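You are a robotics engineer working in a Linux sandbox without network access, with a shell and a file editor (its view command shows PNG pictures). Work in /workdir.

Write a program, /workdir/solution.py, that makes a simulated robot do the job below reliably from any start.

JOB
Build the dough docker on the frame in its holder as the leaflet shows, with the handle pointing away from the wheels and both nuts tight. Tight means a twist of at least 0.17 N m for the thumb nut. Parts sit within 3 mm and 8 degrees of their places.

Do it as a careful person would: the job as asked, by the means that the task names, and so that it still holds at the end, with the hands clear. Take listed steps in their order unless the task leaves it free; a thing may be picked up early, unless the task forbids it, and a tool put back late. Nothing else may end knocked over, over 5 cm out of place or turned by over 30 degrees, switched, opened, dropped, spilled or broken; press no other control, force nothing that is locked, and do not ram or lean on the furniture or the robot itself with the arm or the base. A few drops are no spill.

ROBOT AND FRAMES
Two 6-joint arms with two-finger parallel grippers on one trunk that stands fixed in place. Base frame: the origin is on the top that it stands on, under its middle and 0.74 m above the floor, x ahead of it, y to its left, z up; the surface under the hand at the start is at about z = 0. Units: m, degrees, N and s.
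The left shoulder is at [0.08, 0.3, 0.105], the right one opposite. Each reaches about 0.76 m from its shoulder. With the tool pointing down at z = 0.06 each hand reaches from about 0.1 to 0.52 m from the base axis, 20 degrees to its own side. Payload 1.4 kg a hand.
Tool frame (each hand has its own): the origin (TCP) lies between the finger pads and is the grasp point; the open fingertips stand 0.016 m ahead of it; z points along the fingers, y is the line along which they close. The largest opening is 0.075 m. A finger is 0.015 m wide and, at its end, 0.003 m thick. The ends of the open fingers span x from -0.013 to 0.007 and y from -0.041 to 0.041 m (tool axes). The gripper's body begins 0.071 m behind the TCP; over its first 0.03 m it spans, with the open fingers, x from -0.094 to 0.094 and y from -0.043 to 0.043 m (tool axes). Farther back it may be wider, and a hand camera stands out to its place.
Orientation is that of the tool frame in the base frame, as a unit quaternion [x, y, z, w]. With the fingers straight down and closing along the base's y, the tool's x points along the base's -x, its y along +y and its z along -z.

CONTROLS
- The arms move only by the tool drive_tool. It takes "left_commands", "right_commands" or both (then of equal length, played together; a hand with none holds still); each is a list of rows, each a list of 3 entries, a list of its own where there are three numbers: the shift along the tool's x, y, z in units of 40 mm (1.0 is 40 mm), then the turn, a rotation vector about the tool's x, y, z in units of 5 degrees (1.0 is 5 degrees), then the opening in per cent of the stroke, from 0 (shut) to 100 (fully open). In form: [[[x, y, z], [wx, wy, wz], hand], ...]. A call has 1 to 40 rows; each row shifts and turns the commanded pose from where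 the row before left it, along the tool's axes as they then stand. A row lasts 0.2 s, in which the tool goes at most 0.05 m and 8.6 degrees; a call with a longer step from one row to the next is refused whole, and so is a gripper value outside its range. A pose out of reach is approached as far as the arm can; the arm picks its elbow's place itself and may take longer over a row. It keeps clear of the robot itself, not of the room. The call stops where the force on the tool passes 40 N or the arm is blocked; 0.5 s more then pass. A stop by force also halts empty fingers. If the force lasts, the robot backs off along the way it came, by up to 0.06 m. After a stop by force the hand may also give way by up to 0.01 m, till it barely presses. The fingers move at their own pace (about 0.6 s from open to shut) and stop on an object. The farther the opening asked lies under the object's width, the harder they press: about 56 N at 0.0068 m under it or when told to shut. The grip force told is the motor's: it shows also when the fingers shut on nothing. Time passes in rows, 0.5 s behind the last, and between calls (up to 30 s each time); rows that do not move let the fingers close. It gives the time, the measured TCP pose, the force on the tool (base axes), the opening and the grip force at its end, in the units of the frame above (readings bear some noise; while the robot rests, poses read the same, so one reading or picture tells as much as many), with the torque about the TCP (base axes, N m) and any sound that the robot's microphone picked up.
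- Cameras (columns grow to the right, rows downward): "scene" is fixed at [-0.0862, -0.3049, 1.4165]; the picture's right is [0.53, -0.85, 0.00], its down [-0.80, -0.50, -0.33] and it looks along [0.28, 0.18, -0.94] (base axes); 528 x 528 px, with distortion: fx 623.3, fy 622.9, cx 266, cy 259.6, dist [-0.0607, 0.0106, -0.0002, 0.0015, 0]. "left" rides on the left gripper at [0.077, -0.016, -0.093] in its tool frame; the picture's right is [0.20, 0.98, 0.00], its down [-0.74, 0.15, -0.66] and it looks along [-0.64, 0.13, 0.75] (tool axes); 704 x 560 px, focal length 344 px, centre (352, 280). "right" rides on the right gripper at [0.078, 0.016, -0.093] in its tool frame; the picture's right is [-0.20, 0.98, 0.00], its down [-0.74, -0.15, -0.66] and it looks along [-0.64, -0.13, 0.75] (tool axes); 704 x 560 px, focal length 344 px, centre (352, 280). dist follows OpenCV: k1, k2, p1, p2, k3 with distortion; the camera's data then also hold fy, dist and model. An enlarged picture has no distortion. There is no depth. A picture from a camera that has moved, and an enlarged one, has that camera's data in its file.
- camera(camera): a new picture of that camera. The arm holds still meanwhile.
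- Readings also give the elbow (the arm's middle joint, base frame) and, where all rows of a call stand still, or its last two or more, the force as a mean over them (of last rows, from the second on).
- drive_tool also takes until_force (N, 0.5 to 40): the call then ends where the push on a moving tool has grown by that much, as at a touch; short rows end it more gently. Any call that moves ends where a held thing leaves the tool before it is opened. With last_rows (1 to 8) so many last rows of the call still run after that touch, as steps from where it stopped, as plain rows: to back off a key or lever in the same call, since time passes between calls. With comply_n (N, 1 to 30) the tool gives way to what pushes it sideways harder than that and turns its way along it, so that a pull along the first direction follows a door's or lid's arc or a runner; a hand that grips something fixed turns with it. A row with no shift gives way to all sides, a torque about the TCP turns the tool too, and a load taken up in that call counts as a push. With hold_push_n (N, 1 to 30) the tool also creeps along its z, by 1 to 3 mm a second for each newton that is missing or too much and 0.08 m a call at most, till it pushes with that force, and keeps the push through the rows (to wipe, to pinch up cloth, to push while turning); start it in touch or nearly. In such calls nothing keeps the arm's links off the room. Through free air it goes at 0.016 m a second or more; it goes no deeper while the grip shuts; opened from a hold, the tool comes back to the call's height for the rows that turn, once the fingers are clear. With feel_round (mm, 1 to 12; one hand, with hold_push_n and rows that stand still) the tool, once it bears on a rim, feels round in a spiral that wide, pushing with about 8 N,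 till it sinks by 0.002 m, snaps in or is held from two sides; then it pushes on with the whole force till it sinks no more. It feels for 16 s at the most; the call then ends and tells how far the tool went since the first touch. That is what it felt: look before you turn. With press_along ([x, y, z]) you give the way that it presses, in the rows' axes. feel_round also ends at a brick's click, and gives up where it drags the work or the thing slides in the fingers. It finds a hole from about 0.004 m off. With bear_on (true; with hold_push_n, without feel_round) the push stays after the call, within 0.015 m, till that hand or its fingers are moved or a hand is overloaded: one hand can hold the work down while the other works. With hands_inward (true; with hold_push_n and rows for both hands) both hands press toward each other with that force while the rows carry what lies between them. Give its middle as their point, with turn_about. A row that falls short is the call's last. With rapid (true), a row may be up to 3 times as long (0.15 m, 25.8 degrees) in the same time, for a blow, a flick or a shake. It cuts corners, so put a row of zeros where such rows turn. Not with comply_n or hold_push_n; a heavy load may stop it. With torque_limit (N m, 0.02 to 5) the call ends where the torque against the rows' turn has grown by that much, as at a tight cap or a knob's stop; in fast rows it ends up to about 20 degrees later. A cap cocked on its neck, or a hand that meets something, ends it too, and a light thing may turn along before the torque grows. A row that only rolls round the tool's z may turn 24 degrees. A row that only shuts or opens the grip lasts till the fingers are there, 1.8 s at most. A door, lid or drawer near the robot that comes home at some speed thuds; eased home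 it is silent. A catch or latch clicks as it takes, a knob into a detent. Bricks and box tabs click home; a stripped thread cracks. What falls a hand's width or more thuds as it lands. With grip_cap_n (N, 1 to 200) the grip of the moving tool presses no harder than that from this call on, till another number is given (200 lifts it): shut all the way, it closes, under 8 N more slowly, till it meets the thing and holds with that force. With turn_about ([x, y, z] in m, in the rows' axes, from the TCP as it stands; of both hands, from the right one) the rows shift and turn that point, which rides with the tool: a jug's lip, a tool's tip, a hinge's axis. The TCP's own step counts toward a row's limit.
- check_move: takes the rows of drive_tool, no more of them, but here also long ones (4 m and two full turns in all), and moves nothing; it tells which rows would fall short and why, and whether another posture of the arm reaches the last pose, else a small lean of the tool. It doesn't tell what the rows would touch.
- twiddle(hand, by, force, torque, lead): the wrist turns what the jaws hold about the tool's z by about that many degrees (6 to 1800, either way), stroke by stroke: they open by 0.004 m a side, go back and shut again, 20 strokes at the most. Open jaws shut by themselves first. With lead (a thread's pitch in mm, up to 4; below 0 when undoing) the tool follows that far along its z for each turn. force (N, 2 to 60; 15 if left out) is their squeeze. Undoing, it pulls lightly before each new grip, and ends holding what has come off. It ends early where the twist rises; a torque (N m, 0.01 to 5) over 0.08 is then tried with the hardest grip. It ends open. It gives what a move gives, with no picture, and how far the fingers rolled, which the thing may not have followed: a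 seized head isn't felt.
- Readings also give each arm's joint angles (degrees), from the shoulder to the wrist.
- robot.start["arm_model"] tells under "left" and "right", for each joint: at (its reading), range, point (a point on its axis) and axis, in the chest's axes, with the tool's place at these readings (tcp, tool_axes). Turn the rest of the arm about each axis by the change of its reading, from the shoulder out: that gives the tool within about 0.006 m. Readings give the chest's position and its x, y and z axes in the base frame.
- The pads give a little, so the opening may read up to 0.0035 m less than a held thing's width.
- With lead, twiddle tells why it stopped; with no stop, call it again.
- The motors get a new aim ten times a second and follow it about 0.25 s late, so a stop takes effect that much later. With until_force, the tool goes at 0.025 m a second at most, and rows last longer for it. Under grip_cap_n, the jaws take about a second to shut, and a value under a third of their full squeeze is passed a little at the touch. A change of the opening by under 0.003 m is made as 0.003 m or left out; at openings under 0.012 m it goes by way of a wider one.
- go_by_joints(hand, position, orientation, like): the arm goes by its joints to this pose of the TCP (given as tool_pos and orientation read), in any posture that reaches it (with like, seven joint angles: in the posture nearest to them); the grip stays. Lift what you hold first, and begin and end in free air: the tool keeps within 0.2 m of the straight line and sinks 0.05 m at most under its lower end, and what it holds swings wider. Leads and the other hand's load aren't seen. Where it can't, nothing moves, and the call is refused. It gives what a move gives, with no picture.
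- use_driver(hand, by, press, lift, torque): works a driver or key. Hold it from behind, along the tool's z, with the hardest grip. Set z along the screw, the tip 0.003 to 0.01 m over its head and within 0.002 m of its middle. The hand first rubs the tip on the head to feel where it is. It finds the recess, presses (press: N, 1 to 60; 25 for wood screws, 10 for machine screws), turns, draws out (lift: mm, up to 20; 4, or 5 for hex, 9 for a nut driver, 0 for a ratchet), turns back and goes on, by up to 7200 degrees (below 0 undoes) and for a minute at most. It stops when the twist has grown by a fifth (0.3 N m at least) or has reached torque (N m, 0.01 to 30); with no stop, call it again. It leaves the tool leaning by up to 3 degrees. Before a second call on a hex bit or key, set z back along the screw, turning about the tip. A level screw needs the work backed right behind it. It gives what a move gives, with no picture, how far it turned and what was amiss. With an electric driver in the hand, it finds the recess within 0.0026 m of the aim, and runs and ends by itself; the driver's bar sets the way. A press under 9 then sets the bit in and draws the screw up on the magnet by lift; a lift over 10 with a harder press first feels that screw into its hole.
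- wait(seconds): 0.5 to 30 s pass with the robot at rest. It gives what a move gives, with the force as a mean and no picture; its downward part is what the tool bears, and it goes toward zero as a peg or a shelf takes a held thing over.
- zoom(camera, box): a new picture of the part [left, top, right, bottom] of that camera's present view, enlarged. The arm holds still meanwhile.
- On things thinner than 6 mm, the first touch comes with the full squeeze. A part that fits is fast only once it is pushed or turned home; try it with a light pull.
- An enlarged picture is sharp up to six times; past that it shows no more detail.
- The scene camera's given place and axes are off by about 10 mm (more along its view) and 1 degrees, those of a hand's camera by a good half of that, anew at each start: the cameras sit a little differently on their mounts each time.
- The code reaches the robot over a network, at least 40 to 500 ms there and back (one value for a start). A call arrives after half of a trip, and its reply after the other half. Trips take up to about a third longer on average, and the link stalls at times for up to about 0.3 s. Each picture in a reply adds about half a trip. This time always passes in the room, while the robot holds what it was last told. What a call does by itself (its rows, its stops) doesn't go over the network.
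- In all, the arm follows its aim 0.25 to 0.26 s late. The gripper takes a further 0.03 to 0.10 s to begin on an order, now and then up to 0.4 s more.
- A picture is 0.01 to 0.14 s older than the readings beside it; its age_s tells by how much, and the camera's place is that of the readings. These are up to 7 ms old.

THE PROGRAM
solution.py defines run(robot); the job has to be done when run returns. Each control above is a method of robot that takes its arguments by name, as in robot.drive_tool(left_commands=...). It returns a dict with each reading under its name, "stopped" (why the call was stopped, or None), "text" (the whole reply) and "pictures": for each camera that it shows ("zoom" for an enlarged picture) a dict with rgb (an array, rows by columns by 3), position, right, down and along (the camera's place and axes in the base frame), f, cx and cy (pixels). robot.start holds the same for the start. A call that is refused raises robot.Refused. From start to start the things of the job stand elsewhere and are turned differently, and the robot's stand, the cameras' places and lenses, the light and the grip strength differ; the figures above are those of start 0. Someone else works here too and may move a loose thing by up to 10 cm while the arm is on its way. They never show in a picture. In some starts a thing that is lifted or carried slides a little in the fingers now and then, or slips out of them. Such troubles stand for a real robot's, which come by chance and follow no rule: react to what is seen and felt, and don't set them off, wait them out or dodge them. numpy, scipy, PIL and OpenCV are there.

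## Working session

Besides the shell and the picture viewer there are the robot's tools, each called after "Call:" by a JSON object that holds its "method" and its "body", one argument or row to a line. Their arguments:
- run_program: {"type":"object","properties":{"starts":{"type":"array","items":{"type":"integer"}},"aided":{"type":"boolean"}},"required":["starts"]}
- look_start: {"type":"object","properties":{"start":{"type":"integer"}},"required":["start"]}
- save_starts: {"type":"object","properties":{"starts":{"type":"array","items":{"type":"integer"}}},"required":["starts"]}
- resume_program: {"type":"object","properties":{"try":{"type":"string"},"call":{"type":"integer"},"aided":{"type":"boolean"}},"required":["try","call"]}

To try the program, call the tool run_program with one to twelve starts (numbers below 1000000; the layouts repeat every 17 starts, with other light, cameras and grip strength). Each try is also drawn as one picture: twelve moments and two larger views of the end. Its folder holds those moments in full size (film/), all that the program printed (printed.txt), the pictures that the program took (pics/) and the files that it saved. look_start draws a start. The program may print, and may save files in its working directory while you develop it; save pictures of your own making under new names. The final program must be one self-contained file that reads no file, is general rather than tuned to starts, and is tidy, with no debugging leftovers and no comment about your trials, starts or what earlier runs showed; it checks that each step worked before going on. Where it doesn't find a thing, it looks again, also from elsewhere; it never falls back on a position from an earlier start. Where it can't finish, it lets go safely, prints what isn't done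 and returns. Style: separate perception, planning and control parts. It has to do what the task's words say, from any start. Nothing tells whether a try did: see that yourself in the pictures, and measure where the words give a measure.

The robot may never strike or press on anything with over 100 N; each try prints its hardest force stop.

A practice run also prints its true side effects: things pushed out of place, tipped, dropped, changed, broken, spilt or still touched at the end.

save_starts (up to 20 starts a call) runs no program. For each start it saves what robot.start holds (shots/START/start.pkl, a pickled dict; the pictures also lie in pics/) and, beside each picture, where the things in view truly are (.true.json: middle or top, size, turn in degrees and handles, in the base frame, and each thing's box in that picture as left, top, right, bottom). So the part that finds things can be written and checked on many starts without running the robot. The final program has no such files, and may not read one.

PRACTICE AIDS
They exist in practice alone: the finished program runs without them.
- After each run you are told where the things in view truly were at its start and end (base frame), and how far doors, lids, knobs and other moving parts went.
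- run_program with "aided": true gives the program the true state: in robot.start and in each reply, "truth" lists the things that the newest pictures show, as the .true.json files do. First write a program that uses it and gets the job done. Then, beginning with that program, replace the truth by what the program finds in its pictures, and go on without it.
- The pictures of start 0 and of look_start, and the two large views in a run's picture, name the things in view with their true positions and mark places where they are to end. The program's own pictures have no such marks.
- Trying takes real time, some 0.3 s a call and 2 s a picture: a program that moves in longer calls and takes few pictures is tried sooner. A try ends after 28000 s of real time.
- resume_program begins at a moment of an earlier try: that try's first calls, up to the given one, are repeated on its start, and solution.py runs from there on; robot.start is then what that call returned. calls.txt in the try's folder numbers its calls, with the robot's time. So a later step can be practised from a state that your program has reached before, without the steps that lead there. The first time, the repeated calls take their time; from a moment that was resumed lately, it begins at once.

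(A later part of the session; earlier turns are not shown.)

```bash
cd /workdir/dev; cat src/d_fit.py src/e_arm.py
```

```text
# =============================================================================
# Perception: fitting edge models to pictures
# =============================================================================
class Picture:
    """One picture with its camera's lens; points are given in the camera's axes."""

    def __init__(self, rgb, focal, centre):
        self.rgb, self.focal, self.centre = rgb, focal, np.array(centre, float)
        self.size = np.array(rgb.shape[1::-1])
        self._slopes, self._reduced = None, {}

    @classmethod
    def of(cls, data):
        return cls(np.asarray(data["rgb"]), data["f"], (data["cx"] - 0.5, data["cy"] - 0.5))

    def reduced(self, factor):
        """The same view with about that many times fewer pixels across."""
        factor = 2 ** (round(2 * np.log2(factor)) / 2)
        if factor <= 1:
            return self
        if factor not in self._reduced:
            rgb = cv2.resize(self.rgb, None, fx=1 / factor, fy=1 / factor, interpolation=cv2.INTER_AREA)
            self._reduced[factor] = Picture(rgb, self.focal / factor, (self.centre + 0.5) / factor - 0.5)
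        return self._reduced[factor]

    def project(self, points):
        return self.centre + self.focal * points[..., :2] / np.maximum(points[..., 2:], 1e-3)

    def rays(self, pixels):
        flat = (np.asarray(pixels, float) - self.centre) / self.focal
        return np.concatenate([flat, np.ones_like(flat[..., :1])], axis=-1)

    def contains(self, pixels, margin=3):
        return np.all((pixels > margin) & (pixels < self.size - 1 - margin), axis=-1)

    def slopes(self):
        """Structure tensor of the log colours, in units of the picture's own grain."""
        if self._slopes is None:
            image = cv2.GaussianBlur(np.log(self.rgb.astype(np.float32) + 40), (0, 0), 0.9)
            gx = cv2.Scharr(image, cv2.CV_32F, 1, 0, scale=1 / 32)
            gy = cv2.Scharr(image, cv2.CV_32F, 0, 1, scale=1 / 32)
            tensor = np.dstack([np.sum(gx * gx, 2), np.sum(gx * gy, 2), np.sum(gy * gy, 2)])
            grain = np.percentile(tensor[::4, ::4, 0] + tensor[::4, ::4, 2], 35)
            self._slopes = tensor / np.float32(8 * grain + 0.012 ** 2)
        return self._slopes

    def contrast(self, pixels, normals):
        """How strong an edge with each row's normal is at that row's pixels."""
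        tensor = cv2.remap(self.slopes(), pixels.astype(np.float32), None, cv2.INTER_LINEAR)
        nx, ny = normals[:, :1].astype(np.float32), normals[:, 1:].astype(np.float32)
        across = nx * nx * tensor[..., 0] + 2 * nx * ny * tensor[..., 1] + ny * ny * tensor[..., 2]
        along = tensor[..., 0] + tensor[..., 2] - across
        return np.sqrt(np.maximum(across - 4 * along, 0))

    def crossings(self, pixels, normals, reach):
        """Edges met along each normal: their distances in pixels and how sure each is."""
        steps = np.arange(-reach - 1, reach + 2)
        profile = self.contrast(pixels[:, None] + steps[None, :, None] * normals[:, None], normals)
        before, here, after = profile[:, :-2], profile[:, 1:-1], profile[:, 2:]
        peak = (here > before) & (here >= after)
        offsets = steps[1:-1] + 0.5 * (after - before) / np.maximum(2 * here - before - after, 1e-6) * peak
        return offsets, peak * here ** 2 / (1 + here ** 2)


@dataclass
class View:
    """Pictures taken from one place, and the solids in front of the camera (in its axes)."""
    pictures: list
    blind: Shape = field(default_factory=Shape)

    def behind(self, shape, T):
        """The same view with one more thing that hides edges."""
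        return View(self.pictures, Shape().add(self.blind).add(shape, T, edges=False))

    def coarse(self, T, pixels_per_mm):
        """Its sharpest picture that holds the place, reduced to about that scale there."""
        place = T[:3, 3]
        picture = max(self.pictures, key=lambda p: p.focal if p.contains(p.project(place), 20) else -p.focal)
        return View([picture.reduced(picture.focal * MM / max(place[2], 0.03) / pixels_per_mm)], self.blind)

    def edges(self, shape, T):
        """The shape's visible edge points and their normals, each in the sharpest picture that holds it."""
        points, tangents = shape.outline(inverse(T)[:3, 3])
        points, tangents = carried(T, points), tangents @ T[:3, :3].T
        free = (points[:, 2] > 0.02) & ~self.blind.hides(points, np.zeros(3))
        for picture in sorted(self.pictures, key=lambda p: -p.focal):
            mine = free & picture.contains(picture.project(points))
            free &= ~mine
            if mine.any():
                run = unit(tangents[mine, :2] - points[mine, :2] * tangents[mine, 2:] / points[mine, 2:])
                yield picture, points[mine], np.column_stack([-run[:, 1], run[:, 0]])


@dataclass
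class Fit:
    pose: np.ndarray        # of the shape in the camera's axes
    support: float          # the share of its visible edges that the pictures show
    count: int              # how many edge points were in view
    weights: np.ndarray     # how firmly they fix its shift and turn, in its own axes

    @property
    def evidence(self):
        """How many more of its edge points are shown than chance would give."""
        return (self.support - 0.2) * self.count


def trust(shift, tilt, spin):
    """Weights for a pose believed to within that shift (m), tilt of its z axis and spin about it."""
    spread = np.concatenate([np.broadcast_to(shift, 3), np.radians([*np.broadcast_to(tilt, 2), spin])])
    return np.diag(spread ** -2.0)


def drift(belief, T):
    """Shift and turn (radians) from the believed pose to T, in T's axes."""
    return np.concatenate([(T[:3, 3] - belief[:3, 3]) @ T[:3, :3],
                           np.radians(turn_vector(belief[:3, :3].T @ T[:3, :3]))])


def support_of(shape, view, T, slack=1.0):
    """How well the pictures show the shape's edges at pose T, and how many are in view."""
    found = [np.zeros(0)]
    for picture, points, normals in view.edges(shape, T):
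        offsets, sureness = picture.crossings(picture.project(points), normals, int(2 * slack + 1))
        found.append((sureness * np.exp(-0.5 * (offsets / slack) ** 2)).max(1))
    found = np.concatenate(found)
    return float(found.sum() / (len(found) + 10)), len(found)


def refine(shape, view, start, belief, weights, blurs=(3, 2, 1.4, 1, 0.8)):
    """Slides the shape onto the nearest edges, held loosely to the believed pose.

    The blurs (pixels) tell how far an edge may lie from the shape in each round.
    """
    T, firmness = start, weights
    for blur in blurs:
        rows, offsets, sureness = [], [], []
        for picture, points, normals in view.edges(shape, T):
            found = picture.crossings(picture.project(points), normals, int(2.5 * blur + 1))
            depth = points[:, 2:]
            pull = picture.focal / depth * np.column_stack([normals, -np.sum(normals * points[:, :2] / depth, 1)])
            rows.append(np.hstack([pull, np.cross(points - T[:3, 3], pull)]).reshape(-1, 3) @ T[:3, :3])
            offsets.append(found[0])
            sureness.append(found[1])
        if not rows:
            break
        rows, offsets, sureness = np.vstack(rows).reshape(-1, 6), np.vstack(offsets), np.vstack(sureness)
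        held = weights @ drift(belief, T)
        step = np.zeros(6)
        for _ in range(4):
            match = sureness * np.exp(-0.5 * ((offsets - (rows @ step)[:, None]) / blur) ** 2)
            match /= (match.sum(1, keepdims=True) + 0.25) * blur ** 2 * max(1.0, len(rows) / 100)
            firmness = (rows.T * match.sum(1)) @ rows + weights
            step = np.linalg.solve(firmness, rows.T @ np.sum(match * offsets, 1) - held)
        T = T @ pose(step[:3], turn(np.degrees(step[3:])))
    return Fit(T, *support_of(shape, view, T), firmness)


def sweep(shape, view, guess, reach, keep):
    """Tries the guessed pose at all shifts across the view, up to reach (m); the best with their scores."""
    found = []
    for picture, points, normals in view.edges(shape, guess):
        middle, every = points.mean(0), max(1, len(points) // 120)
        span = min(40, int(reach * picture.focal / middle[2]) + 1)
        steps = np.arange(-span, span + 1.0)
        shifts = np.stack(np.meshgrid(steps, steps), axis=-1).reshape(-1, 2)
        contrast = picture.contrast(picture.project(points[::every])[:, None] + shifts, normals[::every])
        score = np.sum(contrast / (1.5 + contrast), 0) / (len(contrast) + 10)
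        score = score.reshape(len(steps), -1)
        peaks = np.flatnonzero(score >= cv2.dilate(score, np.ones((5, 5), np.uint8)))
        for index in peaks[np.argsort(-score.flat[peaks])[:keep]]:
            goal = picture.rays(picture.project(middle) + shifts[index]) * middle[2]
            found.append((score.flat[index], shifted(guess, goal - middle)))
    return found


def locate(shape, view, guesses, weights, reach, scale=1.5, keep=3):
    """The best fit within reach (m) of any of the guessed poses, each of which is trusted by those weights."""
    coarse = view.coarse(guesses[0], scale)
    starts = [(score, T, guess) for guess in guesses for score, T in sweep(shape, coarse, guess, reach, keep)]
    fits = []
    for _, T, guess in sorted(starts, key=lambda start: -start[0])[:keep]:
        T = refine(shape, coarse, T, guess, weights, (2, 1.4, 1)).pose
        fits.append(refine(shape, view, T, guess, weights))
    return max(fits, key=lambda fit: fit.evidence, default=Fit(guesses[0], 0.0, 0, weights))


# =============================================================================
# The arms: kinematics, and the errors of their readings
# =============================================================================
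UPPER_ARM, FOREARM, WRIST, FOREARM_BEND = 0.264, 0.2522, 0.0739, np.radians(13.75)
TCP_FROM_WRIST = np.array([0.044, 0.0, 0.1664])
JOINT_LOW = np.array([-148.0, -88, 30, -88, -88, -118])
JOINT_HIGH = np.array([148.0, 118, 175, 88, 88, 118])
MAX_OPENING = 75.0


def spun(axis, angles):
    """Rotations about one of the base axes by all the angles (radians)."""
    R = np.zeros(np.shape(angles) + (3, 3))
    i, j = (axis + 1) % 3, (axis + 2) % 3
    R[..., axis, axis] = 1
    R[..., i, i] = R[..., j, j] = np.cos(angles)
    R[..., j, i], R[..., i, j] = np.sin(angles), -np.sin(angles)
    return R


def tool_pose(position, heading, tilt):
    """The tool leaning by tilt from straight down, its fingertips toward the heading."""
    return pose(position, spun(2, np.radians(heading)) @ spun(1, np.radians(180 - tilt)))


def camera_pose(picture):
    left, _, right = np.linalg.svd(np.column_stack([picture[k] for k in ("right", "down", "along")]))
    return pose(picture["position"], left @ right)


def read_pose(reply, side):
    return pose(reply[f"{side}_tool_pos"], Rotation.from_quat(reply[f"{side}_orientation"]).as_matrix())


class Arm:
    """Joint angles are those read; the tool truly stands where they and their errors put it.

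    All methods also take stacks of joint angles or poses.
    """

    def __init__(self, side, start):
        self.side = side
        points = np.array(start["arm_model"][side]["point"]) + start["chest position"]
        self.base = np.append(points[0, :2], points[1, 2])
        self.shoulder_lead = np.linalg.norm(points[1, :2] - points[0, :2])
        self.outward = np.sign(self.base[1])
        reading = read_pose(start, side)
        self.home = self.read_joints(reading)
        self.lens = Picture.of(start["pictures"][side])
        self.read_mount = inverse(reading) @ camera_pose(start["pictures"][side])
        self.mount = self.read_mount
        self.set_errors(np.zeros(12))

    def set_errors(self, errors):
        """Joint offsets, a shift of the whole arm (mm) and a turn of the camera about the TCP."""
        self.errors = errors
        self.shift = errors[6:9] * MM + (self.reading(self.home) - self.reading(self.home + errors[:6]))[:3, 3]
        self.camera_turn = pose(rotation=turn(errors[9:]))

    def bones(self, joints):
        """Shoulder, elbow, end of the forearm and wrist."""
        swing, lift, elbow, nod = np.moveaxis(np.radians(joints), -1, 0)[:4]
        out = direction(np.degrees(swing))
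        points = [self.base + self.shoulder_lead * out]
        for length, angle in ((UPPER_ARM, lift), (FOREARM, lift + elbow - FOREARM_BEND), (WRIST, lift + elbow + nod)):
            points.append(points[-1] + length * (np.sin(angle)[..., None] * out + np.cos(angle)[..., None] * UP))
        return points

    def reading(self, joints):
        """The tool's pose as the robot reads it."""
        swing, lift, elbow, nod, sway, roll = np.moveaxis(np.radians(joints), -1, 0)
        T = np.zeros(swing.shape + (4, 4))
        T[..., :3, :3] = spun(2, swing) @ spun(1, lift + elbow + nod) @ spun(0, -sway) @ spun(2, roll)
        T[..., :3, 3] = self.bones(joints)[-1] + T[..., :3, :3] @ TCP_FROM_WRIST
        T[..., 3, 3] = 1
        return T

    def read_joints(self, T):
        """The joint angles that give this reading; NaN where it is out of reach."""
        wrist = T[..., :3, 3] - T[..., :3, :3] @ TCP_FROM_WRIST - self.base
        swing = np.arctan2(wrist[..., 1], wrist[..., 0])
        R = spun(2, -swing) @ T[..., :3, :3]
        pitch = np.arctan2(R[..., 0, 2], R[..., 2, 2]) % (2 * np.pi)
        sway = np.arcsin(np.clip(R[..., 1, 2], -1, 1))
        roll = np.arctan2(R[..., 1, 0], R[..., 1, 1])
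        out = np.hypot(wrist[..., 0], wrist[..., 1]) - self.shoulder_lead - WRIST * np.sin(pitch)
        up = wrist[..., 2] - WRIST * np.cos(pitch)
        cosine = (out ** 2 + up ** 2 - UPPER_ARM ** 2 - FOREARM ** 2) / (2 * UPPER_ARM * FOREARM)
        bend = np.arccos(np.where(np.abs(cosine) < 1, cosine, np.nan))
        lift = np.arctan2(out, up) - np.arctan2(FOREARM * np.sin(bend), UPPER_ARM + FOREARM * np.cos(bend))
        elbow = bend + FOREARM_BEND
        return np.degrees(np.stack([swing, lift, elbow, pitch - lift - elbow, sway, roll], axis=-1))

    @staticmethod
    def sag(joints):
        """How far the arm's own weight bends it beyond its readings."""
        _, lift, elbow, nod, sway, _ = np.moveaxis(np.radians(joints), -1, 0)
        pitch = lift + elbow + nod
        hand = np.sin(pitch) * (0.15 * np.cos(sway) + 0.012)
        whole = hand + 0.325 * np.sin(lift + elbow - FOREARM_BEND) + 0.47 * np.sin(lift)
        return np.stack([0 * hand, whole, 0 * hand, 5.5 * hand, 0.3 * np.cos(pitch) * np.sin(sway), 0 * hand], axis=-1)

    @staticmethod
    def friction(joints):
        """Degrees by which each joint trails its command when it moves."""
        return np.array([0.14, 0.17 + 0.3 * max(0.0, np.sin(np.radians(joints[1]))), 0.15, 0.17, 0.2, 0.16])

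    def true_joints(self, joints):
        return joints + self.errors[:6] + self.sag(joints) - self.sag(self.home)

    def tool(self, joints):
        """Where the tool truly is."""
        T = self.reading(self.true_joints(joints))
        T[..., :3, 3] += self.shift
        return T

    def camera(self, joints):
        return self.tool(joints) @ self.camera_in_tool

    @property
    def camera_in_tool(self):
        return self.camera_turn @ self.mount

    def joints_for(self, T):
        """The readings at which the tool is truly at T."""
        T = np.array(T)
        T[..., :3, 3] -= self.shift
        true = self.read_joints(T)
        near = 2 * true - self.true_joints(true)
        return near + true - self.true_joints(near)

    @staticmethod
    def slack(joints):
        """Degrees left to the nearest joint limit; negative out of reach."""
        return np.nan_to_num(np.minimum(joints - JOINT_LOW, JOINT_HIGH - joints).min(-1), nan=-90)


@dataclass
class Shot:
    """A view from a hand camera, with the readings that it was taken at."""
    arm: Arm
    joints: np.ndarray
    view: View

    @property
    def camera(self):
        return self.arm.camera(self.joints)

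    def seen(self, T):
        """A pose in the base frame as the camera should see it."""
        return inverse(self.camera) @ T

    def doubt(self, seen, shift=0.7 * MM, twist=0.3):
        """Covariance of such a pose, in its own axes, if the hand is off by that much."""
        lever = carried(inverse(self.arm.camera_in_tool @ seen), np.zeros(3))
        spread = np.eye(6)
        spread[:3, 3:] = -np.cross(lever, np.eye(3))
        return spread @ np.linalg.inv(trust(shift, twist, twist)) @ spread.T


# =============================================================================
# Perception: calibration
# =============================================================================
def fit_mount(arm, shut, others):
    """Finds where the camera sits from its views of the fingers: one shut, and others by their openings."""
    belief = inverse(arm.read_mount)
    weights = trust(6 * MM, 0.4, 0.4)
    guesses = [shifted(belief, UP * depth * MM) for depth in range(-18, 19, 4)]
    best = Fit(belief, 0.0, 0, weights)
    starts = [start for guess in guesses for start in sweep(finger_shape(0), shut.coarse(belief, 1.4), guess, 16 * MM, 6)]
    for _, T in sorted(starts, key=lambda start: -start[0])[:6]:
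        for blur in (5, 4, 3, 2, 1.5, 1, 1):
            fits = [refine(finger_shape(opening), view, T, belief, weights / (len(others) + 1), (blur,))
                    for opening, view in [(0, shut), *others.items()]]
            firmness = sum(fit.weights for fit in fits)
            step = np.linalg.solve(firmness, sum(fit.weights @ drift(T, fit.pose) for fit in fits))
            T = T @ pose(step[:3], turn(np.degrees(step[3:])))
        found = Fit(T, np.mean([fit.support for fit in fits]), 0, firmness)
        best = max(best, found, key=lambda fit: fit.support)
    return best


class Calibration:
    """Works out the errors of both arms, and the holder's place, from sightings of the frame in it."""
    SPREAD = np.array([0.5, 0.35, 0.5, 2.6, 1.6, 2.4, 1.0, 1.0, 1.0, 0.45, 0.3, 0.2])

    def __init__(self, arms):
        self.arms, self.sightings, self.place = arms, [], None

    @property
    def holder(self):
        return upright(np.append(self.place[:2] * MM, 0), self.place[2])

    def add(self, shot, fit):
        if self.place is None:
            first = shot.camera @ fit.pose
            self.place = np.append(first[:2, 3] / MM, yaw_of(first))
        doubt = np.linalg.inv(fit.weights) + shot.doubt(fit.pose)
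        self.sightings.append((shot, fit.pose, np.linalg.cholesky(np.linalg.inv(doubt)).T))
        start = np.concatenate([self.place] + [arm.errors for arm in self.arms])
        self._misfit(least_squares(self._misfit, start, loss="soft_l1", f_scale=2.0, ftol=1e-4).x)

    def _misfit(self, values):
        self.place = values[:3]
        for arm, errors in zip(self.arms, values[3:].reshape(-1, 12)):
            arm.set_errors(errors)
        return np.concatenate([arm.errors / self.SPREAD for arm in self.arms]
                              + [root @ drift(shot.seen(self.holder), seen) for shot, seen, root in self.sightings])
```

```bash
cd /workdir/dev; cat src/f1_scene.py src/f2_sight.py src/f3_find.py
```

```text
# =============================================================================
# Perception: what is known of the table
# =============================================================================
class Scene:
    def __init__(self):
        self.holder = self.frame = self.leaflet = self.rest = None
        self.loose, self.mounted = [], []

    def things(self):
        return self.loose + self.mounted

    def assembly(self):
        """The edge model of the frame with all that is on it; the wheels may have spun, so their spikes are left out."""
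        shape = Shape().add(FRAME).add(HOLDER, edges=False)
        for thing in self.mounted:
            shape.add(HUB if thing.kind is WHEEL else thing.kind.shape, inverse(self.frame) @ thing.pose)
        return shape

    def cover(self):
        """What stands on the table and is no loose part, as solids that hide the table."""
        shape = Shape()
        shape.drum(75, 0, 300)
        if self.leaflet is not None:
            depth, height = LEAFLET_LENGTH * np.sin(np.radians(LEAFLET_LEAN)), LEAFLET_LENGTH * np.cos(np.radians(LEAFLET_LEAN))
            corners = [(x, side * (LEAFLET_WIDTH / 2 + 8), z) for side in (-1, 1) for x, z in ((-12, 0), (depth, 0), (depth - 12, height))]
            shape.solid(carried(self.leaflet, np.array(corners) * MM) / MM)
        if self.holder is not None:
            shape.solid(carried(self.holder, box_corners((-68, -43, 0), (68, 43, PLATE_TOP)) * MM) / MM)
            shape.add(self.assembly(), self.frame, edges=False)
        return shape

    def furniture(self):
        """The leaflet, and all behind it."""
        if self.leaflet is None:
            return []
        depth = LEAFLET_LENGTH * np.sin(np.radians(LEAFLET_LEAN))
        board = box((0, -LEAFLET_WIDTH / 2, 0), (120, LEAFLET_WIDTH / 2, LEAFLET_LENGTH))
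        return [board.at(self.leaflet @ pose(rotation=turn([0, LEAFLET_LEAN, 0]))),
                box((depth, -1500, 0), (depth + 500, 1500, 1000)).at(self.leaflet)]

    def fixtures(self):
        solids = []
        if self.holder is not None:
            solids += [box((-65, -40, 0), (65, 40, PLATE_TOP)).at(self.holder),
                       box((-86, -12, 0), (86, 12, 7)).at(self.holder)]
            solids += [cylinder(radius, 0, top, x).at(self.frame) for x in (ROUND_POST, SQUARE_POST)
                       for radius, top in ((6, SHOULDER), (3, STUD_TOP))]
        if self.rest is not None:
            solids += [box((-29, -17, 0), (29, 17, REST_HEIGHT)).at(self.rest), box((-50, -12, 0), (50, 12, 6)).at(self.rest)]
        return solids


# =============================================================================
# Perception: a held part, and how it stands to the frame
# =============================================================================
PAD = np.array([0.0, 0.0, 9 * MM])      # where the fingers bear on a part, in the tool's axes


def find_held(kind, view, tool, hold):
    """A part between the fingers of a tool (in the camera's axes); it may have swung or slid since it had that hold."""
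    best = locate(kind.shape, view, [tool @ hold], trust(1.5 * MM, (1, 1.5), 1), 2.5 * MM, scale=2.5, keep=2)
    for swings, reach in (((-10, -5, 5, 10), 3 * MM), (range(-40, 41, 5), 10 * MM)):
        guesses = [tool @ turned_about(hold, PAD, turn([0, swing, 0])) for swing in swings]
        fit = locate(kind.shape, view, guesses, trust(2 * MM, (1, 2), 1), reach, scale=2.5, keep=4)
        if fit.support > 0.9 * best.support and fit.evidence > 1.15 * best.evidence:
            best = fit
        if best.support > 0.45:
            break
    return best


def watch_held(shot, assembly, frame, kind, fingers, relative, hold):
    """Fits of a part in the other hand's fingers, believed at that pose relative to the frame, and of the frame."""
    gripped = Shape().add(kind.shape).add(fingers, inverse(hold))
    seen = shot.seen(frame)
    stand = locate(assembly, shot.view.behind(gripped, seen @ relative), [seen], trust(2 * MM, 0.7, 0.7), 6 * MM)
    view = shot.view.behind(assembly, stand.pose)
    tool = locate(gripped, view, [stand.pose @ relative], trust(2 * MM, 1, 1), 6 * MM, scale=2).pose @ inverse(hold)
    return find_held(kind, view.behind(fingers, tool), tool, hold), stand


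def relative_pose(sightings):
    """The part's pose in the frame's axes, from fits of both in each of some views."""
    first, total, pull = None, np.zeros((6, 6)), np.zeros(6)
    for part, frame in sightings:
        relative = inverse(frame.pose) @ part.pose
        first = relative if first is None else first
        back = relative[:3, :3].T
        carry = np.block([[back, -back @ np.cross(relative[:3, 3], np.eye(3)).T], [np.zeros((3, 3)), back]])
        sight = np.append(part.pose[:3, 3] @ part.pose[:3, :3], np.zeros(3))
        weights = np.linalg.inv(np.linalg.inv(part.weights) + carry @ np.linalg.inv(frame.weights) @ carry.T
                                + 0.015 ** 2 * np.outer(sight, sight) + np.linalg.inv(trust(0.15 * MM, 0.3, 0.3)))
        total, pull = total + weights, pull + weights @ drift(first, relative)
    step = np.linalg.solve(total, pull)
    return first @ pose(step[:3], turn(np.degrees(step[3:])))


# =============================================================================
# Perception: finding things on the table
# =============================================================================
MAP_STEP, MAP_HEIGHT, MAP_RANGE = 4 * MM, 12 * MM, 0.56
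MAP_POINTS = np.stack(np.meshgrid(np.arange(0, 0.85, MAP_STEP), np.arange(-0.7, 0.7, MAP_STEP), MAP_HEIGHT),
                      axis=-1)[:, :, 0]


class TableMap:
    """A wide view laid flat on the table, and how strongly each tint shows there."""

    def __init__(self, shot, cover):
        self.shot, picture, camera = shot, shot.view.pictures[-1], shot.camera
        points = carried(inverse(camera), MAP_POINTS)
        pixels = picture.project(points)
        self.range = np.linalg.norm(points, axis=-1)
        seen = picture.contains(pixels) & (self.range < MAP_RANGE)
        seen[seen] = ~shot.view.blind.hides(points[seen], np.zeros(3))
        seen[seen] = ~cover.hides(MAP_POINTS[seen], camera[:3, 3])
        self.seen = cv2.erode(seen.astype(np.uint8), np.ones((3, 3), np.uint8)) > 0
        colours = cv2.remap(cv2.GaussianBlur(picture.rgb, (0, 0), 1.2), pixels.astype(np.float32), None, cv2.INTER_LINEAR)
        grey = np.median(colours[seen], axis=0) if seen.any() else np.full(3, 128)
        colours[~self.seen] = grey
        red, green, blue = np.moveaxis(np.log((colours + 10.0) / (grey + 10.0)), -1, 0)
        light = np.log((colours[..., 1] + 10.0) / (cv2.medianBlur(colours[..., 1].copy(), 25) + 10.0))
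        plain = np.maximum(np.abs(red - green), np.abs(green - blue)) < 0.22
        tints = {"white": light * plain / 0.35, "black": -light * plain / 0.7,
                 "green": (green - np.maximum(red, blue)) / 0.35,
                 "red": (red - green - 1.5 * np.abs(green - blue)) / 0.6,
                 "wood": np.minimum(2.5 * (red - green), green - blue - 0.3 * (red - green)) / 0.25}
        self.tints = {name: np.clip(1.25 * tint - 0.25, 0, 1).astype(np.float32) for name, tint in tints.items()}
        self.tints["any"] = np.max(list(self.tints.values()), axis=0)

    def spots(self, tint, size):
        """Places where a patch of about that size (mm) has the tint, and how promising each is."""
        blur = 0.3 * size * MM / MAP_STEP
        patch = cv2.GaussianBlur(self.tints[tint], (0, 0), blur) - cv2.GaussianBlur(self.tints[tint], (0, 0), 4 * blur)
        peaks = (patch >= cv2.dilate(patch, np.ones((7, 7), np.uint8))) & (patch > 0.1) & self.seen
        return [(strength / (far + 0.15), self.shot, point)
                for strength, far, point in zip(patch[peaks], self.range[peaks], MAP_POINTS[peaks])]


def at_height(eye, point, height):
    """Where the eye's ray through the point has that height."""
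    return eye + (point - eye) * (height - eye[2]) / (point[2] - eye[2])


def fit_on_table(kind, shot, spot, lie):
    """A part that lies in that way (its pose at the origin) round the spot, and how well the view shows it."""
    eye, middle = shot.camera[:3, 3], kind.solids[0].pose[:3, 3]
    height = carried(lie, middle)[2]
    period = kind.spin if lean_of(lie) < 45 or lean_of(lie) > 135 else 360
    guesses = []
    for yaw in np.arange(0, period or 1, min(period / 4, 12) or 1):
        T = upright((0, 0, 0), yaw) @ lie
        guesses.append(shot.seen(shifted(T, at_height(eye, spot, height) - carried(T, middle))))
    view = View(shot.view.pictures[-1:], shot.view.blind)
    fit = locate(kind.shape, view, guesses, trust(12 * MM, 2, 6), (8 + 0.25 * kind.length) * MM, scale=0.8)
    T = shot.camera @ fit.pose
    whole = len(kind.shape.outline(inverse(fit.pose)[:3, 3])[0])
    found = at_height(eye, carried(T, middle), height)
    T = upright((0, 0, 0), heading_of((T[:3, :3] @ lie[:3, :3].T)[:, 0])) @ lie
    return Thing(kind, shifted(T, found - carried(T, middle))), fit.support * min(1, fit.count / (0.8 * whole))


def fit_holder(shot, spot, yaws):
    """The frame in its holder, round a spot of wood, from a camera that may be some degrees off."""
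    eye, guesses = shot.camera[:3, 3], []
    for x, y in itertools.product((-4, 0, 4), repeat=2):
        camera = turned_about(shot.camera, eye, turn([x, y, 0]))
        middle = at_height(eye, carried(camera @ inverse(shot.camera), spot), MAP_HEIGHT)
        guesses += [inverse(camera) @ upright(middle * (1, 1, 0), yaw) for yaw in yaws]
    view, loose = View(shot.view.pictures[-1:], shot.view.blind), trust(0.03, 5, 8)
    fit = locate(FRAME_IN_HOLDER, view, guesses, loose, 0.04, scale=0.4, keep=5)
    return max((refine(FRAME_IN_HOLDER, shot.view, T, T, loose) for T in (fit.pose, fit.pose @ upright((0, 0, 0), 180))),
               key=lambda fit: fit.evidence)


def find_leaflet(shots):
    """The leaflet's pose: the middle of its lower edge, with x pointing away. It is lighter than what lies round it."""
    lean = np.radians(LEAFLET_LEAN)
    slope, side = np.array([np.sin(lean), 0, np.cos(lean)]), np.array([0.0, 1.0, 0.0])
    border = [(side * y, slope) for y in np.linspace(-0.47, 0.47, 14) * LEAFLET_WIDTH]
    border += [(side * end * LEAFLET_WIDTH / 2 + slope * up, -end * side)
               for end in (-1, 1) for up in np.linspace(0.05, 0.7, 8) * LEAFLET_LENGTH]
    border, inward = np.moveaxis(np.array(border), 1, 0)
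    lights = []
    for shot in shots:
        picture = shot.view.pictures[-1].reduced(2)
        light = np.log(cv2.morphologyEx(picture.rgb[..., 1], cv2.MORPH_CLOSE, np.ones((5, 5), np.uint8)) + np.float32(10))
        rays = picture.rays(np.moveaxis(np.indices(light.shape)[::-1, ::4, ::4], 0, -1))
        hidden = shot.view.blind.hides(rays.reshape(-1, 3), np.zeros(3)).reshape(rays.shape[:2]).astype(np.uint8)
        light[cv2.resize(cv2.dilate(hidden, np.ones((3, 3), np.uint8)), light.shape[::-1]) > 0] = np.nan
        lights.append((inverse(shot.camera), picture, light))

    def score(places, margin):
        local = np.vstack([border + margin * inward, border - margin * inward]) * MM
        points = local @ spun(2, -np.radians(places[:, 2])) + (places * (1, 1, 0))[:, None]
        total = np.zeros(len(places))
        for camera, picture, light in lights:
            pixels = picture.project(carried(camera, points)).astype(np.float32)
            inside, outside = np.split(cv2.remap(light, pixels, None, cv2.INTER_NEAREST, borderValue=np.nan), 2, axis=1)
            total += np.nansum(np.clip(inside - outside, -0.3, 0.3), axis=1)
        return total

    places = np.array(list(itertools.product(np.arange(0.3, 0.8, 0.025), np.arange(-0.45, 0.46, 0.03), range(-72, 73, 8))))
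    step = np.array([0.025, 0.03, 8])
    for margin in (22, 14, 9, 6):
        scores = score(places, margin)
        best = places[np.argsort(-scores)[:12]]
        step /= 2
        places = np.unique((best[:, None] + step * np.array(list(itertools.product((-1, 0, 1), repeat=3)))).reshape(-1, 3), axis=0)
    return upright(best[0] * (1, 1, 0), best[0, 2]), scores.max()
```

```bash
cd /workdir/dev; cat src/g_plan.py
```

```text
# =============================================================================
# Planning: what the arms must keep clear of
# =============================================================================
TABLE = box((-2000, -2000, -500), (2000, 2000, 0))
TRUNK = cylinder(58, 0, 900)


@lru_cache(maxsize=32)
def finger_balls(opening):
    """Balls (x, y, z, radius) that fill both fingers at that opening (mm), in the tool's axes."""
    balls = []
    for z in (14, 10, 6, 2, -3, -8, -14, -21, -30, -41):
        thickness = np.interp(z, (-48, -13.3, 16), (20.5, 6.4, 1.8))
        radius = max(thickness / 2, 2.0)
        front = np.interp(z, (-48, -25, 16), (-58, -40, -7.4))
        for x in np.linspace(front + radius, 7.2 - radius, round((7.2 - front) / (2.4 * radius)) + 1):
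            balls += [(x, side * (opening + thickness) / 2, z, radius) for side in (-1, 1)]
    return np.array(balls) * MM


def gripper_balls(arm):
    camera = arm.read_mount[:3, 3] / MM
    balls = [(x, y, -69, 17) for x in (-80, -55, -30, -5) for y in (-36, -12, 12, 36)]
    balls += [(-44, 0, -105, 32), (-44, 0, -140, 32), (-44, 0, -170, 42)]
    balls += [(*camera, 17), (*(camera + (9, 0, -22)), 20)]
    balls += [(*(camera + share * ((-20, 0, -125) - camera)), 8) for share in (0.3, 0.5, 0.7)]
    return np.array(balls) * MM


def part_balls(kind, hold):
    """Balls that fill a held part, in the tool's axes."""
    low, high = np.array(kind.solids[-1].half), kind.height * MM
    radius = min(high, kind.width * MM) / 2
    reach = np.maximum(low[:2] + kind.solids[-1].radius - radius, 0)
    spots = [np.linspace(-r, r, round(2 * r / radius) + 1) for r in (*reach, high / 2 - radius)]
    centres = np.array(list(itertools.product(*spots)))
    if kind.solids[-1].radius:
        centres[:, :2] *= np.minimum(1, reach[0] / (np.linalg.norm(centres[:, :2], axis=1, keepdims=True) + 1e-9))
    centres = carried(hold, centres + kind.solids[-1].pose[:3, 3])
    return np.column_stack([centres, np.full(len(centres), radius)])


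def rod_between(a, b, radius):
    return Solid(pose((a + b) / 2, shortest_turn(UP, b - a)), UP * (np.linalg.norm(b - a) / 2 + 0.6 * radius), radius)


def arm_solids(arm, joints):
    shoulder, elbow, knuckle, wrist = arm.bones(joints)
    tool = arm.tool(joints)
    return [rod_between(shoulder, elbow, 0.05), rod_between(elbow, knuckle, 0.06), rod_between(knuckle, wrist, 0.045),
            box((-100, -60, -170), (15, 60, 16)).at(tool), box((0, -35, -130), (95, 35, -75)).at(tool)]


def foot_solids(arm, berth):
    """An arm's foot, with the berth (mm) that the robot itself gives it."""
    place = pose((*arm.base[:2], 0))
    plate = Solid(place, np.array([40, 102, 8 + berth]) * MM, berth * MM)
    return [cylinder(20 + berth, 0, 135 + berth).at(place), plate]


def gaps(balls, solids, horizon=0.03):
    """For each stack of balls (n, m, 4) the least gap to any of the solids, up to the horizon."""
    least = np.full(len(balls), horizon)
    if not len(balls):
        return least
    middle = balls[..., :3].mean(1)
    extent = (np.linalg.norm(balls[..., :3] - middle[:, None], axis=-1) + balls[..., 3]).max(1)
    for solid in solids:
        near = np.flatnonzero(solid.distances(middle) < extent + horizon)
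        if len(near):
            least[near] = np.minimum(least[near], (solid.distances(balls[near, :, :3]) - balls[near, :, 3]).min(1))
    return least


def placed(balls, poses):
    centres = balls[:, :3] @ poses[:, :3, :3].transpose(0, 2, 1) + poses[:, None, :3, 3]
    return np.concatenate([centres, np.broadcast_to(balls[:, 3:], centres.shape[:2] + (1,))], axis=-1)


def balls_along(a, b, shares, radius):
    centres = a[:, None] + np.array(shares)[:, None] * (b - a)[:, None]
    return np.concatenate([centres, np.full(centres.shape[:2] + (1,), radius)], axis=-1)


class Room:
    """The free room of one arm, with the other arm at the given joint angles."""

    def __init__(self, arm, scene, other, other_joints):
        self.arm, self.scene = arm, scene
        self.far = scene.furniture() + [TRUNK] + foot_solids(other, 70) + arm_solids(other, other_joints)
        self.fixed = self.far + foot_solids(arm, 28) + scene.fixtures()

    def things(self, but=None):
        return [solid for thing in self.scene.things() if thing is not but for solid in thing.solids()]

    def body_gap(self, joints, tools, solids):
        shoulder, elbow, knuckle, wrist = self.arm.bones(joints)
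        gripper = placed(gripper_balls(self.arm), tools)
        upper_arm = balls_along(shoulder, elbow, (0.3, 0.55, 0.8, 1.0), 0.042)
        forearm = np.concatenate([balls_along(elbow, knuckle, (0.25, 0.5, 0.75, 1.0), 0.045),
                                  balls_along(knuckle, wrist, (0.5,), 0.042)], axis=1)
        hand = np.concatenate([gripper, placed(np.array([(0, 0, -0.01, 0.045)]), tools)], axis=1)
        offsets, along = hand[..., :3] - shoulder[:, None], unit(elbow - shoulder)[:, None]
        offsets -= np.clip(np.sum(offsets * along, -1, keepdims=True), 0, UPPER_ARM) * along
        own = np.min(np.linalg.norm(offsets, axis=-1) - hand[..., 3], axis=1) - 0.05
        return np.min([gaps(gripper, solids), gaps(forearm, solids), gaps(upper_arm, self.far), own], axis=0)

    def gap(self, joints, opening, load=None):
        """The least gap of the whole arm, and of the balls that it carries, to anything."""
        tools = self.arm.tool(joints)
        balls = finger_balls(round(opening)) if load is None else np.vstack([finger_balls(round(opening)), load])
        solids = self.fixed + self.things() + [TABLE]
        return np.minimum(self.body_gap(joints, tools, solids), gaps(placed(balls, tools), solids))

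    def cost(self, tools, opening, target=None):
        """How awkward each pose is, with the fingers round the target; infinite where it can't be taken."""
        shape, tools = tools.shape[:-2], tools.reshape(-1, 4, 4)
        joints = self.arm.joints_for(tools)
        slack = self.arm.slack(joints)
        cost = np.full(len(tools), np.inf)
        good = np.flatnonzero(slack > 3)
        solids = self.fixed + self.things(but=target)
        body = self.body_gap(joints[good], tools[good], solids + [TABLE] + (target.solids() if target else [])) / MM
        good, body = good[body > 3], body[body > 3]
        balls = placed(finger_balls(round(opening)), tools[good])
        fingers, floor = gaps(balls, solids) / MM, gaps(balls, [TABLE]) / MM
        awkward = (np.maximum(1 - slack[good] / 12, 0) ** 2 * 6 + np.maximum(1 - body / 15, 0) ** 2 * 8
                   + np.maximum(1 - fingers / 8, 0) ** 2 * 6 + (joints[good, 4] / 60) ** 2 + (joints[good, 5] / 110) ** 2)
        cost[good] = np.where((fingers > 1.2) & (floor > 1.2), awkward, np.inf)
        return cost.reshape(shape)

    def route(self, start, goal, opening, load=None):
        """Joint angles to pass through from start to goal, clear of everything; None if there is no way."""
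        if self.arm.slack(goal) < 0:
            return None
        ends = self.arm.tool(np.array([start, goal]))[:, :3, 3]
        end_gaps = self.gap(np.array([start, goal]), opening, load)
        known = {}

        def free(a, b, margin):
            key = (a.tobytes(), b.tobytes(), margin)
            if key not in known:
                joints = np.linspace(a, b, int(np.abs(b - a).max() / 1.5) + 3)
                away = np.linalg.norm(self.arm.tool(joints)[:, None, :3, 3] - ends, axis=-1)
                needed = np.minimum(margin, (end_gaps - 1.5 * MM + 0.25 * away).min(1))
                known[key] = bool(np.all(self.gap(joints, opening, load) >= needed))
            return known[key]

        outs, ins = self.stopovers(start), self.stopovers(goal)
        ways = [[]] + [[via] for via in outs + ins] + [[a, b] for a in outs for b in ins]
        ways = sorted(([start, *way, goal] for way in ways),
                      key=lambda way: np.abs(np.diff(way, axis=0)).max(1).sum() + 8 * len(way))
        for margin in (22 * MM, 10 * MM):
            for way in ways:
                if all(free(a, b, margin) for a, b in zip(way[:1] + way[-2:0:-1], way[1:2] + way[:1:-1])):
                    return way[1:]
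        return None

    def stopovers(self, joints):
        """Postures above this one and nearer to the shoulder."""
        T = self.arm.tool(joints)
        inward = unit((self.arm.base - T[:3, 3]) * (1, 1, 0))
        poses = [shifted(T, UP * up + inward * back) for up in (0.03, 0.07, 0.13) for back in (0, 0.07)]
        poses += [tool_pose((*self.arm.base[:2], 0) + reach * direction(joints[0]) + UP * height, joints[0], 35)
                  for reach, height in ((0.27, 0.13), (0.27, 0.25), (0.38, 0.23))]
        return [via for via in self.arm.joints_for(np.array(poses)) if self.arm.slack(via) > 2]


# =============================================================================
# Planning: grasps
# =============================================================================
HOVER = 40 * MM           # above a grasp, where the hand looks before it goes down
APPROACH = 22.0           # mm of a part's underside above the studs, where the hand looks before it goes down
FINGER_PLAY = 14.0        # mm by which the fingers open wider than the part
RELEASE_PLAY = 8.0
REGRIP = 5.0              # the cost of setting a part down and taking it again


@lru_cache(maxsize=8)
def grips(kind):
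    """Tool poses in the part's axes that take it between the fingertips, and what each costs."""
    poses, costs = [], []
    for (x, height), heading, tilt in itertools.product(kind.sites, (0, 180), range(-50, 61, 5)):
        if heading and kind.spin < 360:
            continue
        R = tool_pose((0, 0, 0), heading, tilt)[:3, :3]
        lowest = R @ (np.copysign(7.0, tilt), 0, 16)
        lead = np.interp(tilt, (-25, 25), (-1, 1)) * (7.5 if kind is WHEEL else 5.5 if height < 4.5 else 3.5)
        over = R @ (lead, 0, 16)
        poses.append(pose(np.array([x - over[0], 0, height - lowest[2]]) * MM, R))
        costs.append(((tilt - 32) / 20) ** 2 + (20 if kind is WHEEL and not 25 <= abs(tilt) <= 60 else 0))
    return np.array(poses), np.array(costs)


def spins(step, finest=10):
    return np.array([upright((0, 0, 0), angle) for angle in np.arange(0, 360, step or finest)])


@dataclass
class Transfer:
    """How a part is taken from where it lies, and where it is taken to."""
    arm: Arm
    thing: Thing
    grip: np.ndarray      # the tool in the part's axes
    pick: np.ndarray      # the tool where it takes the part
    goal: np.ndarray      # the part where it is to end
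    mounts: bool          # on its seat, or else on the table for a better grip
    cost: float


def lifted(poses, heights):
    poses = np.repeat(poses[..., None, :, :], len(heights), axis=-3)
    poses[..., 2, 3] += heights
    return poses


def pick_costs(room, thing):
    """For each grip on a part, the best tool pose and its cost."""
    kind = thing.kind
    poses, costs = grips(kind)
    tools = (thing.pose @ spins(kind.spin))[None] @ poses[:, None]
    cost = room.cost(tools, kind.width + FINGER_PLAY, thing)
    fine = np.isfinite(cost)
    cost[fine] += 0.3 * room.cost(lifted(tools[fine], [HOVER / 2, HOVER]), kind.width + FINGER_PLAY, thing).sum(1)
    return tools[np.arange(len(poses)), cost.argmin(1)], cost.min(1) + costs / 2


def free_descent(room, step, tools):
    """How far above its seat (m) each grip must let the part go, and how awkward the way there is."""
    top = STUD_TOP + APPROACH - step.z
    worst, left = np.zeros(len(tools)), np.full(len(tools), np.inf)
    going = np.arange(len(tools))
    for height in np.linspace(top, 1.5, int(top / 7) + 2):
        cost = room.cost(lifted(tools[going], [height * MM])[:, 0], step.kind.width + RELEASE_PLAY)
        if step.z + height > SHOULDER - min(step.kind.height, 20) - 8:
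            worst[going] = np.maximum(worst[going], cost)
        going = going[cost < worst[going] + 4]
        left[going] = height * MM
    return left, worst


def stroke_lengths(cost):
    """From the costs of headings all round, how far the hand can turn clockwise from each."""
    easy = cost < 7
    lengths, going = np.zeros(cost.shape), easy
    for back in range(1, cost.shape[-1]):
        going = going & np.roll(easy, back, axis=-1)
        lengths += going * 360 / cost.shape[-1]
    return lengths


def mount_costs(room, step):
    """For each grip, the best pose of the seated part and its cost."""
    kind = step.kind
    poses, costs = grips(kind)
    seats = room.scene.frame @ step.seat @ spins(kind.spin if kind.spin > 90 else 0)
    left, worst = free_descent(room, step, (seats[None] @ poses[:, None]).reshape(-1, 4, 4))
    cost = (worst + (left / 0.035) ** 2).reshape(len(poses), -1)
    if kind is NUT:
        cost = np.where(left.reshape(cost.shape) < 2 * MM, cost, np.inf)
        cost = cost / 2 + (240 / (stroke_lengths(cost) + 1e-3)) ** 2
    return seats[cost.argmin(1)], cost.min(1) + costs / 2


def spare_places(room, kind):
    """Clear places on the table, in reach of both arms, where a part may be set down."""
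    grid = np.array([(x, y, 0.01) for x in np.arange(0.18, 0.43, 0.02) for y in np.arange(-0.4, 0.41, 0.02)])
    clear = np.min([solid.distances(grid) for solid in room.fixed + room.things()], axis=0)
    middle = kind.solids[0].pose[:3, 3] * (1, 1, 0)
    places = []
    for _ in range(6):
        spot = grid[np.argmax(np.minimum(clear, 0.11) - 0.08 * np.abs(grid[:, 1]))] * (1, 1, 0)
        clear[np.linalg.norm(grid - spot, axis=1) < 0.1] = 0
        places += [pose(spot) @ spin @ pose(-middle) for spin in spins(30 if kind.spin > 90 else 360)
                   if kind.spin <= 90 or yaw_of(spin) % 360 < kind.spin]
    solids = room.fixed + room.things()
    return [T for T in places if gaps(part_balls(kind, T)[None], solids)[0] > 15 * MM]


def plan_transfer(rooms, things, step):
    """The next move of one of these parts: to its seat, or to where a grip for that can be had."""
    poses = grips(step.kind)[0]
    seats, mounting = map(np.array, zip(*[mount_costs(room, step) for room in rooms]))

    def table(stops):
        return map(np.array, zip(*[zip(*[pick_costs(room, stop) for room in rooms]) for stop in stops]))

    def cheapest(total):
        return np.unravel_index(total.argmin(), total.shape), total.min()

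    picks, picking = table(things)
    (i, a, k), cost = cheapest(picking + mounting)
    best = Transfer(rooms[a].arm, things[i], poses[k], picks[i, a, k], seats[a, k], True, cost)
    stops = [Thing(step.kind, T) for T in spare_places(rooms[0], step.kind)] if cost > REGRIP + mounting.min() else []
    if stops:
        puts, putting = table(stops)
        rest = (putting + mounting).min((1, 2))
        hops = (putting[:, None] + putting[None]).min((2, 3)) + REGRIP
        for _ in range(2):
            rest = np.minimum(rest, (hops + rest).min(1))
        (i, j, a, k), cost = cheapest(picking[:, None] + (putting + rest[:, None, None])[None] + REGRIP)
        if cost < best.cost:
            best = Transfer(rooms[a].arm, things[i], poses[k], picks[i, a, k], puts[j, a, k] @ inverse(poses[k]), False, cost)
    return best if np.isfinite(best.cost) else None


def lookouts(room, point, across):
    """Poses from which the camera sees the point from well aside of that heading, the best first."""
    choices = np.array(list(itertools.product(range(-130, 131, 10), (0.14, 0.19, 0.24), (30, 40, 50))))
    tools = np.array([tool_pose(point - back * direction(heading) + 0.03 * UP, heading, tilt)
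                      for heading, back, tilt in choices])
    cost = room.cost(tools, MAX_OPENING) + 10 * choices[:, 1] + 8 * np.cos(np.radians(choices[:, 0] - across)) ** 2
    fine = np.flatnonzero(np.isfinite(cost))
    fine = fine[room.gap(room.arm.joints_for(tools[fine]), MAX_OPENING) > 25 * MM]
    return tools[fine[np.argsort(cost[fine])]]
```

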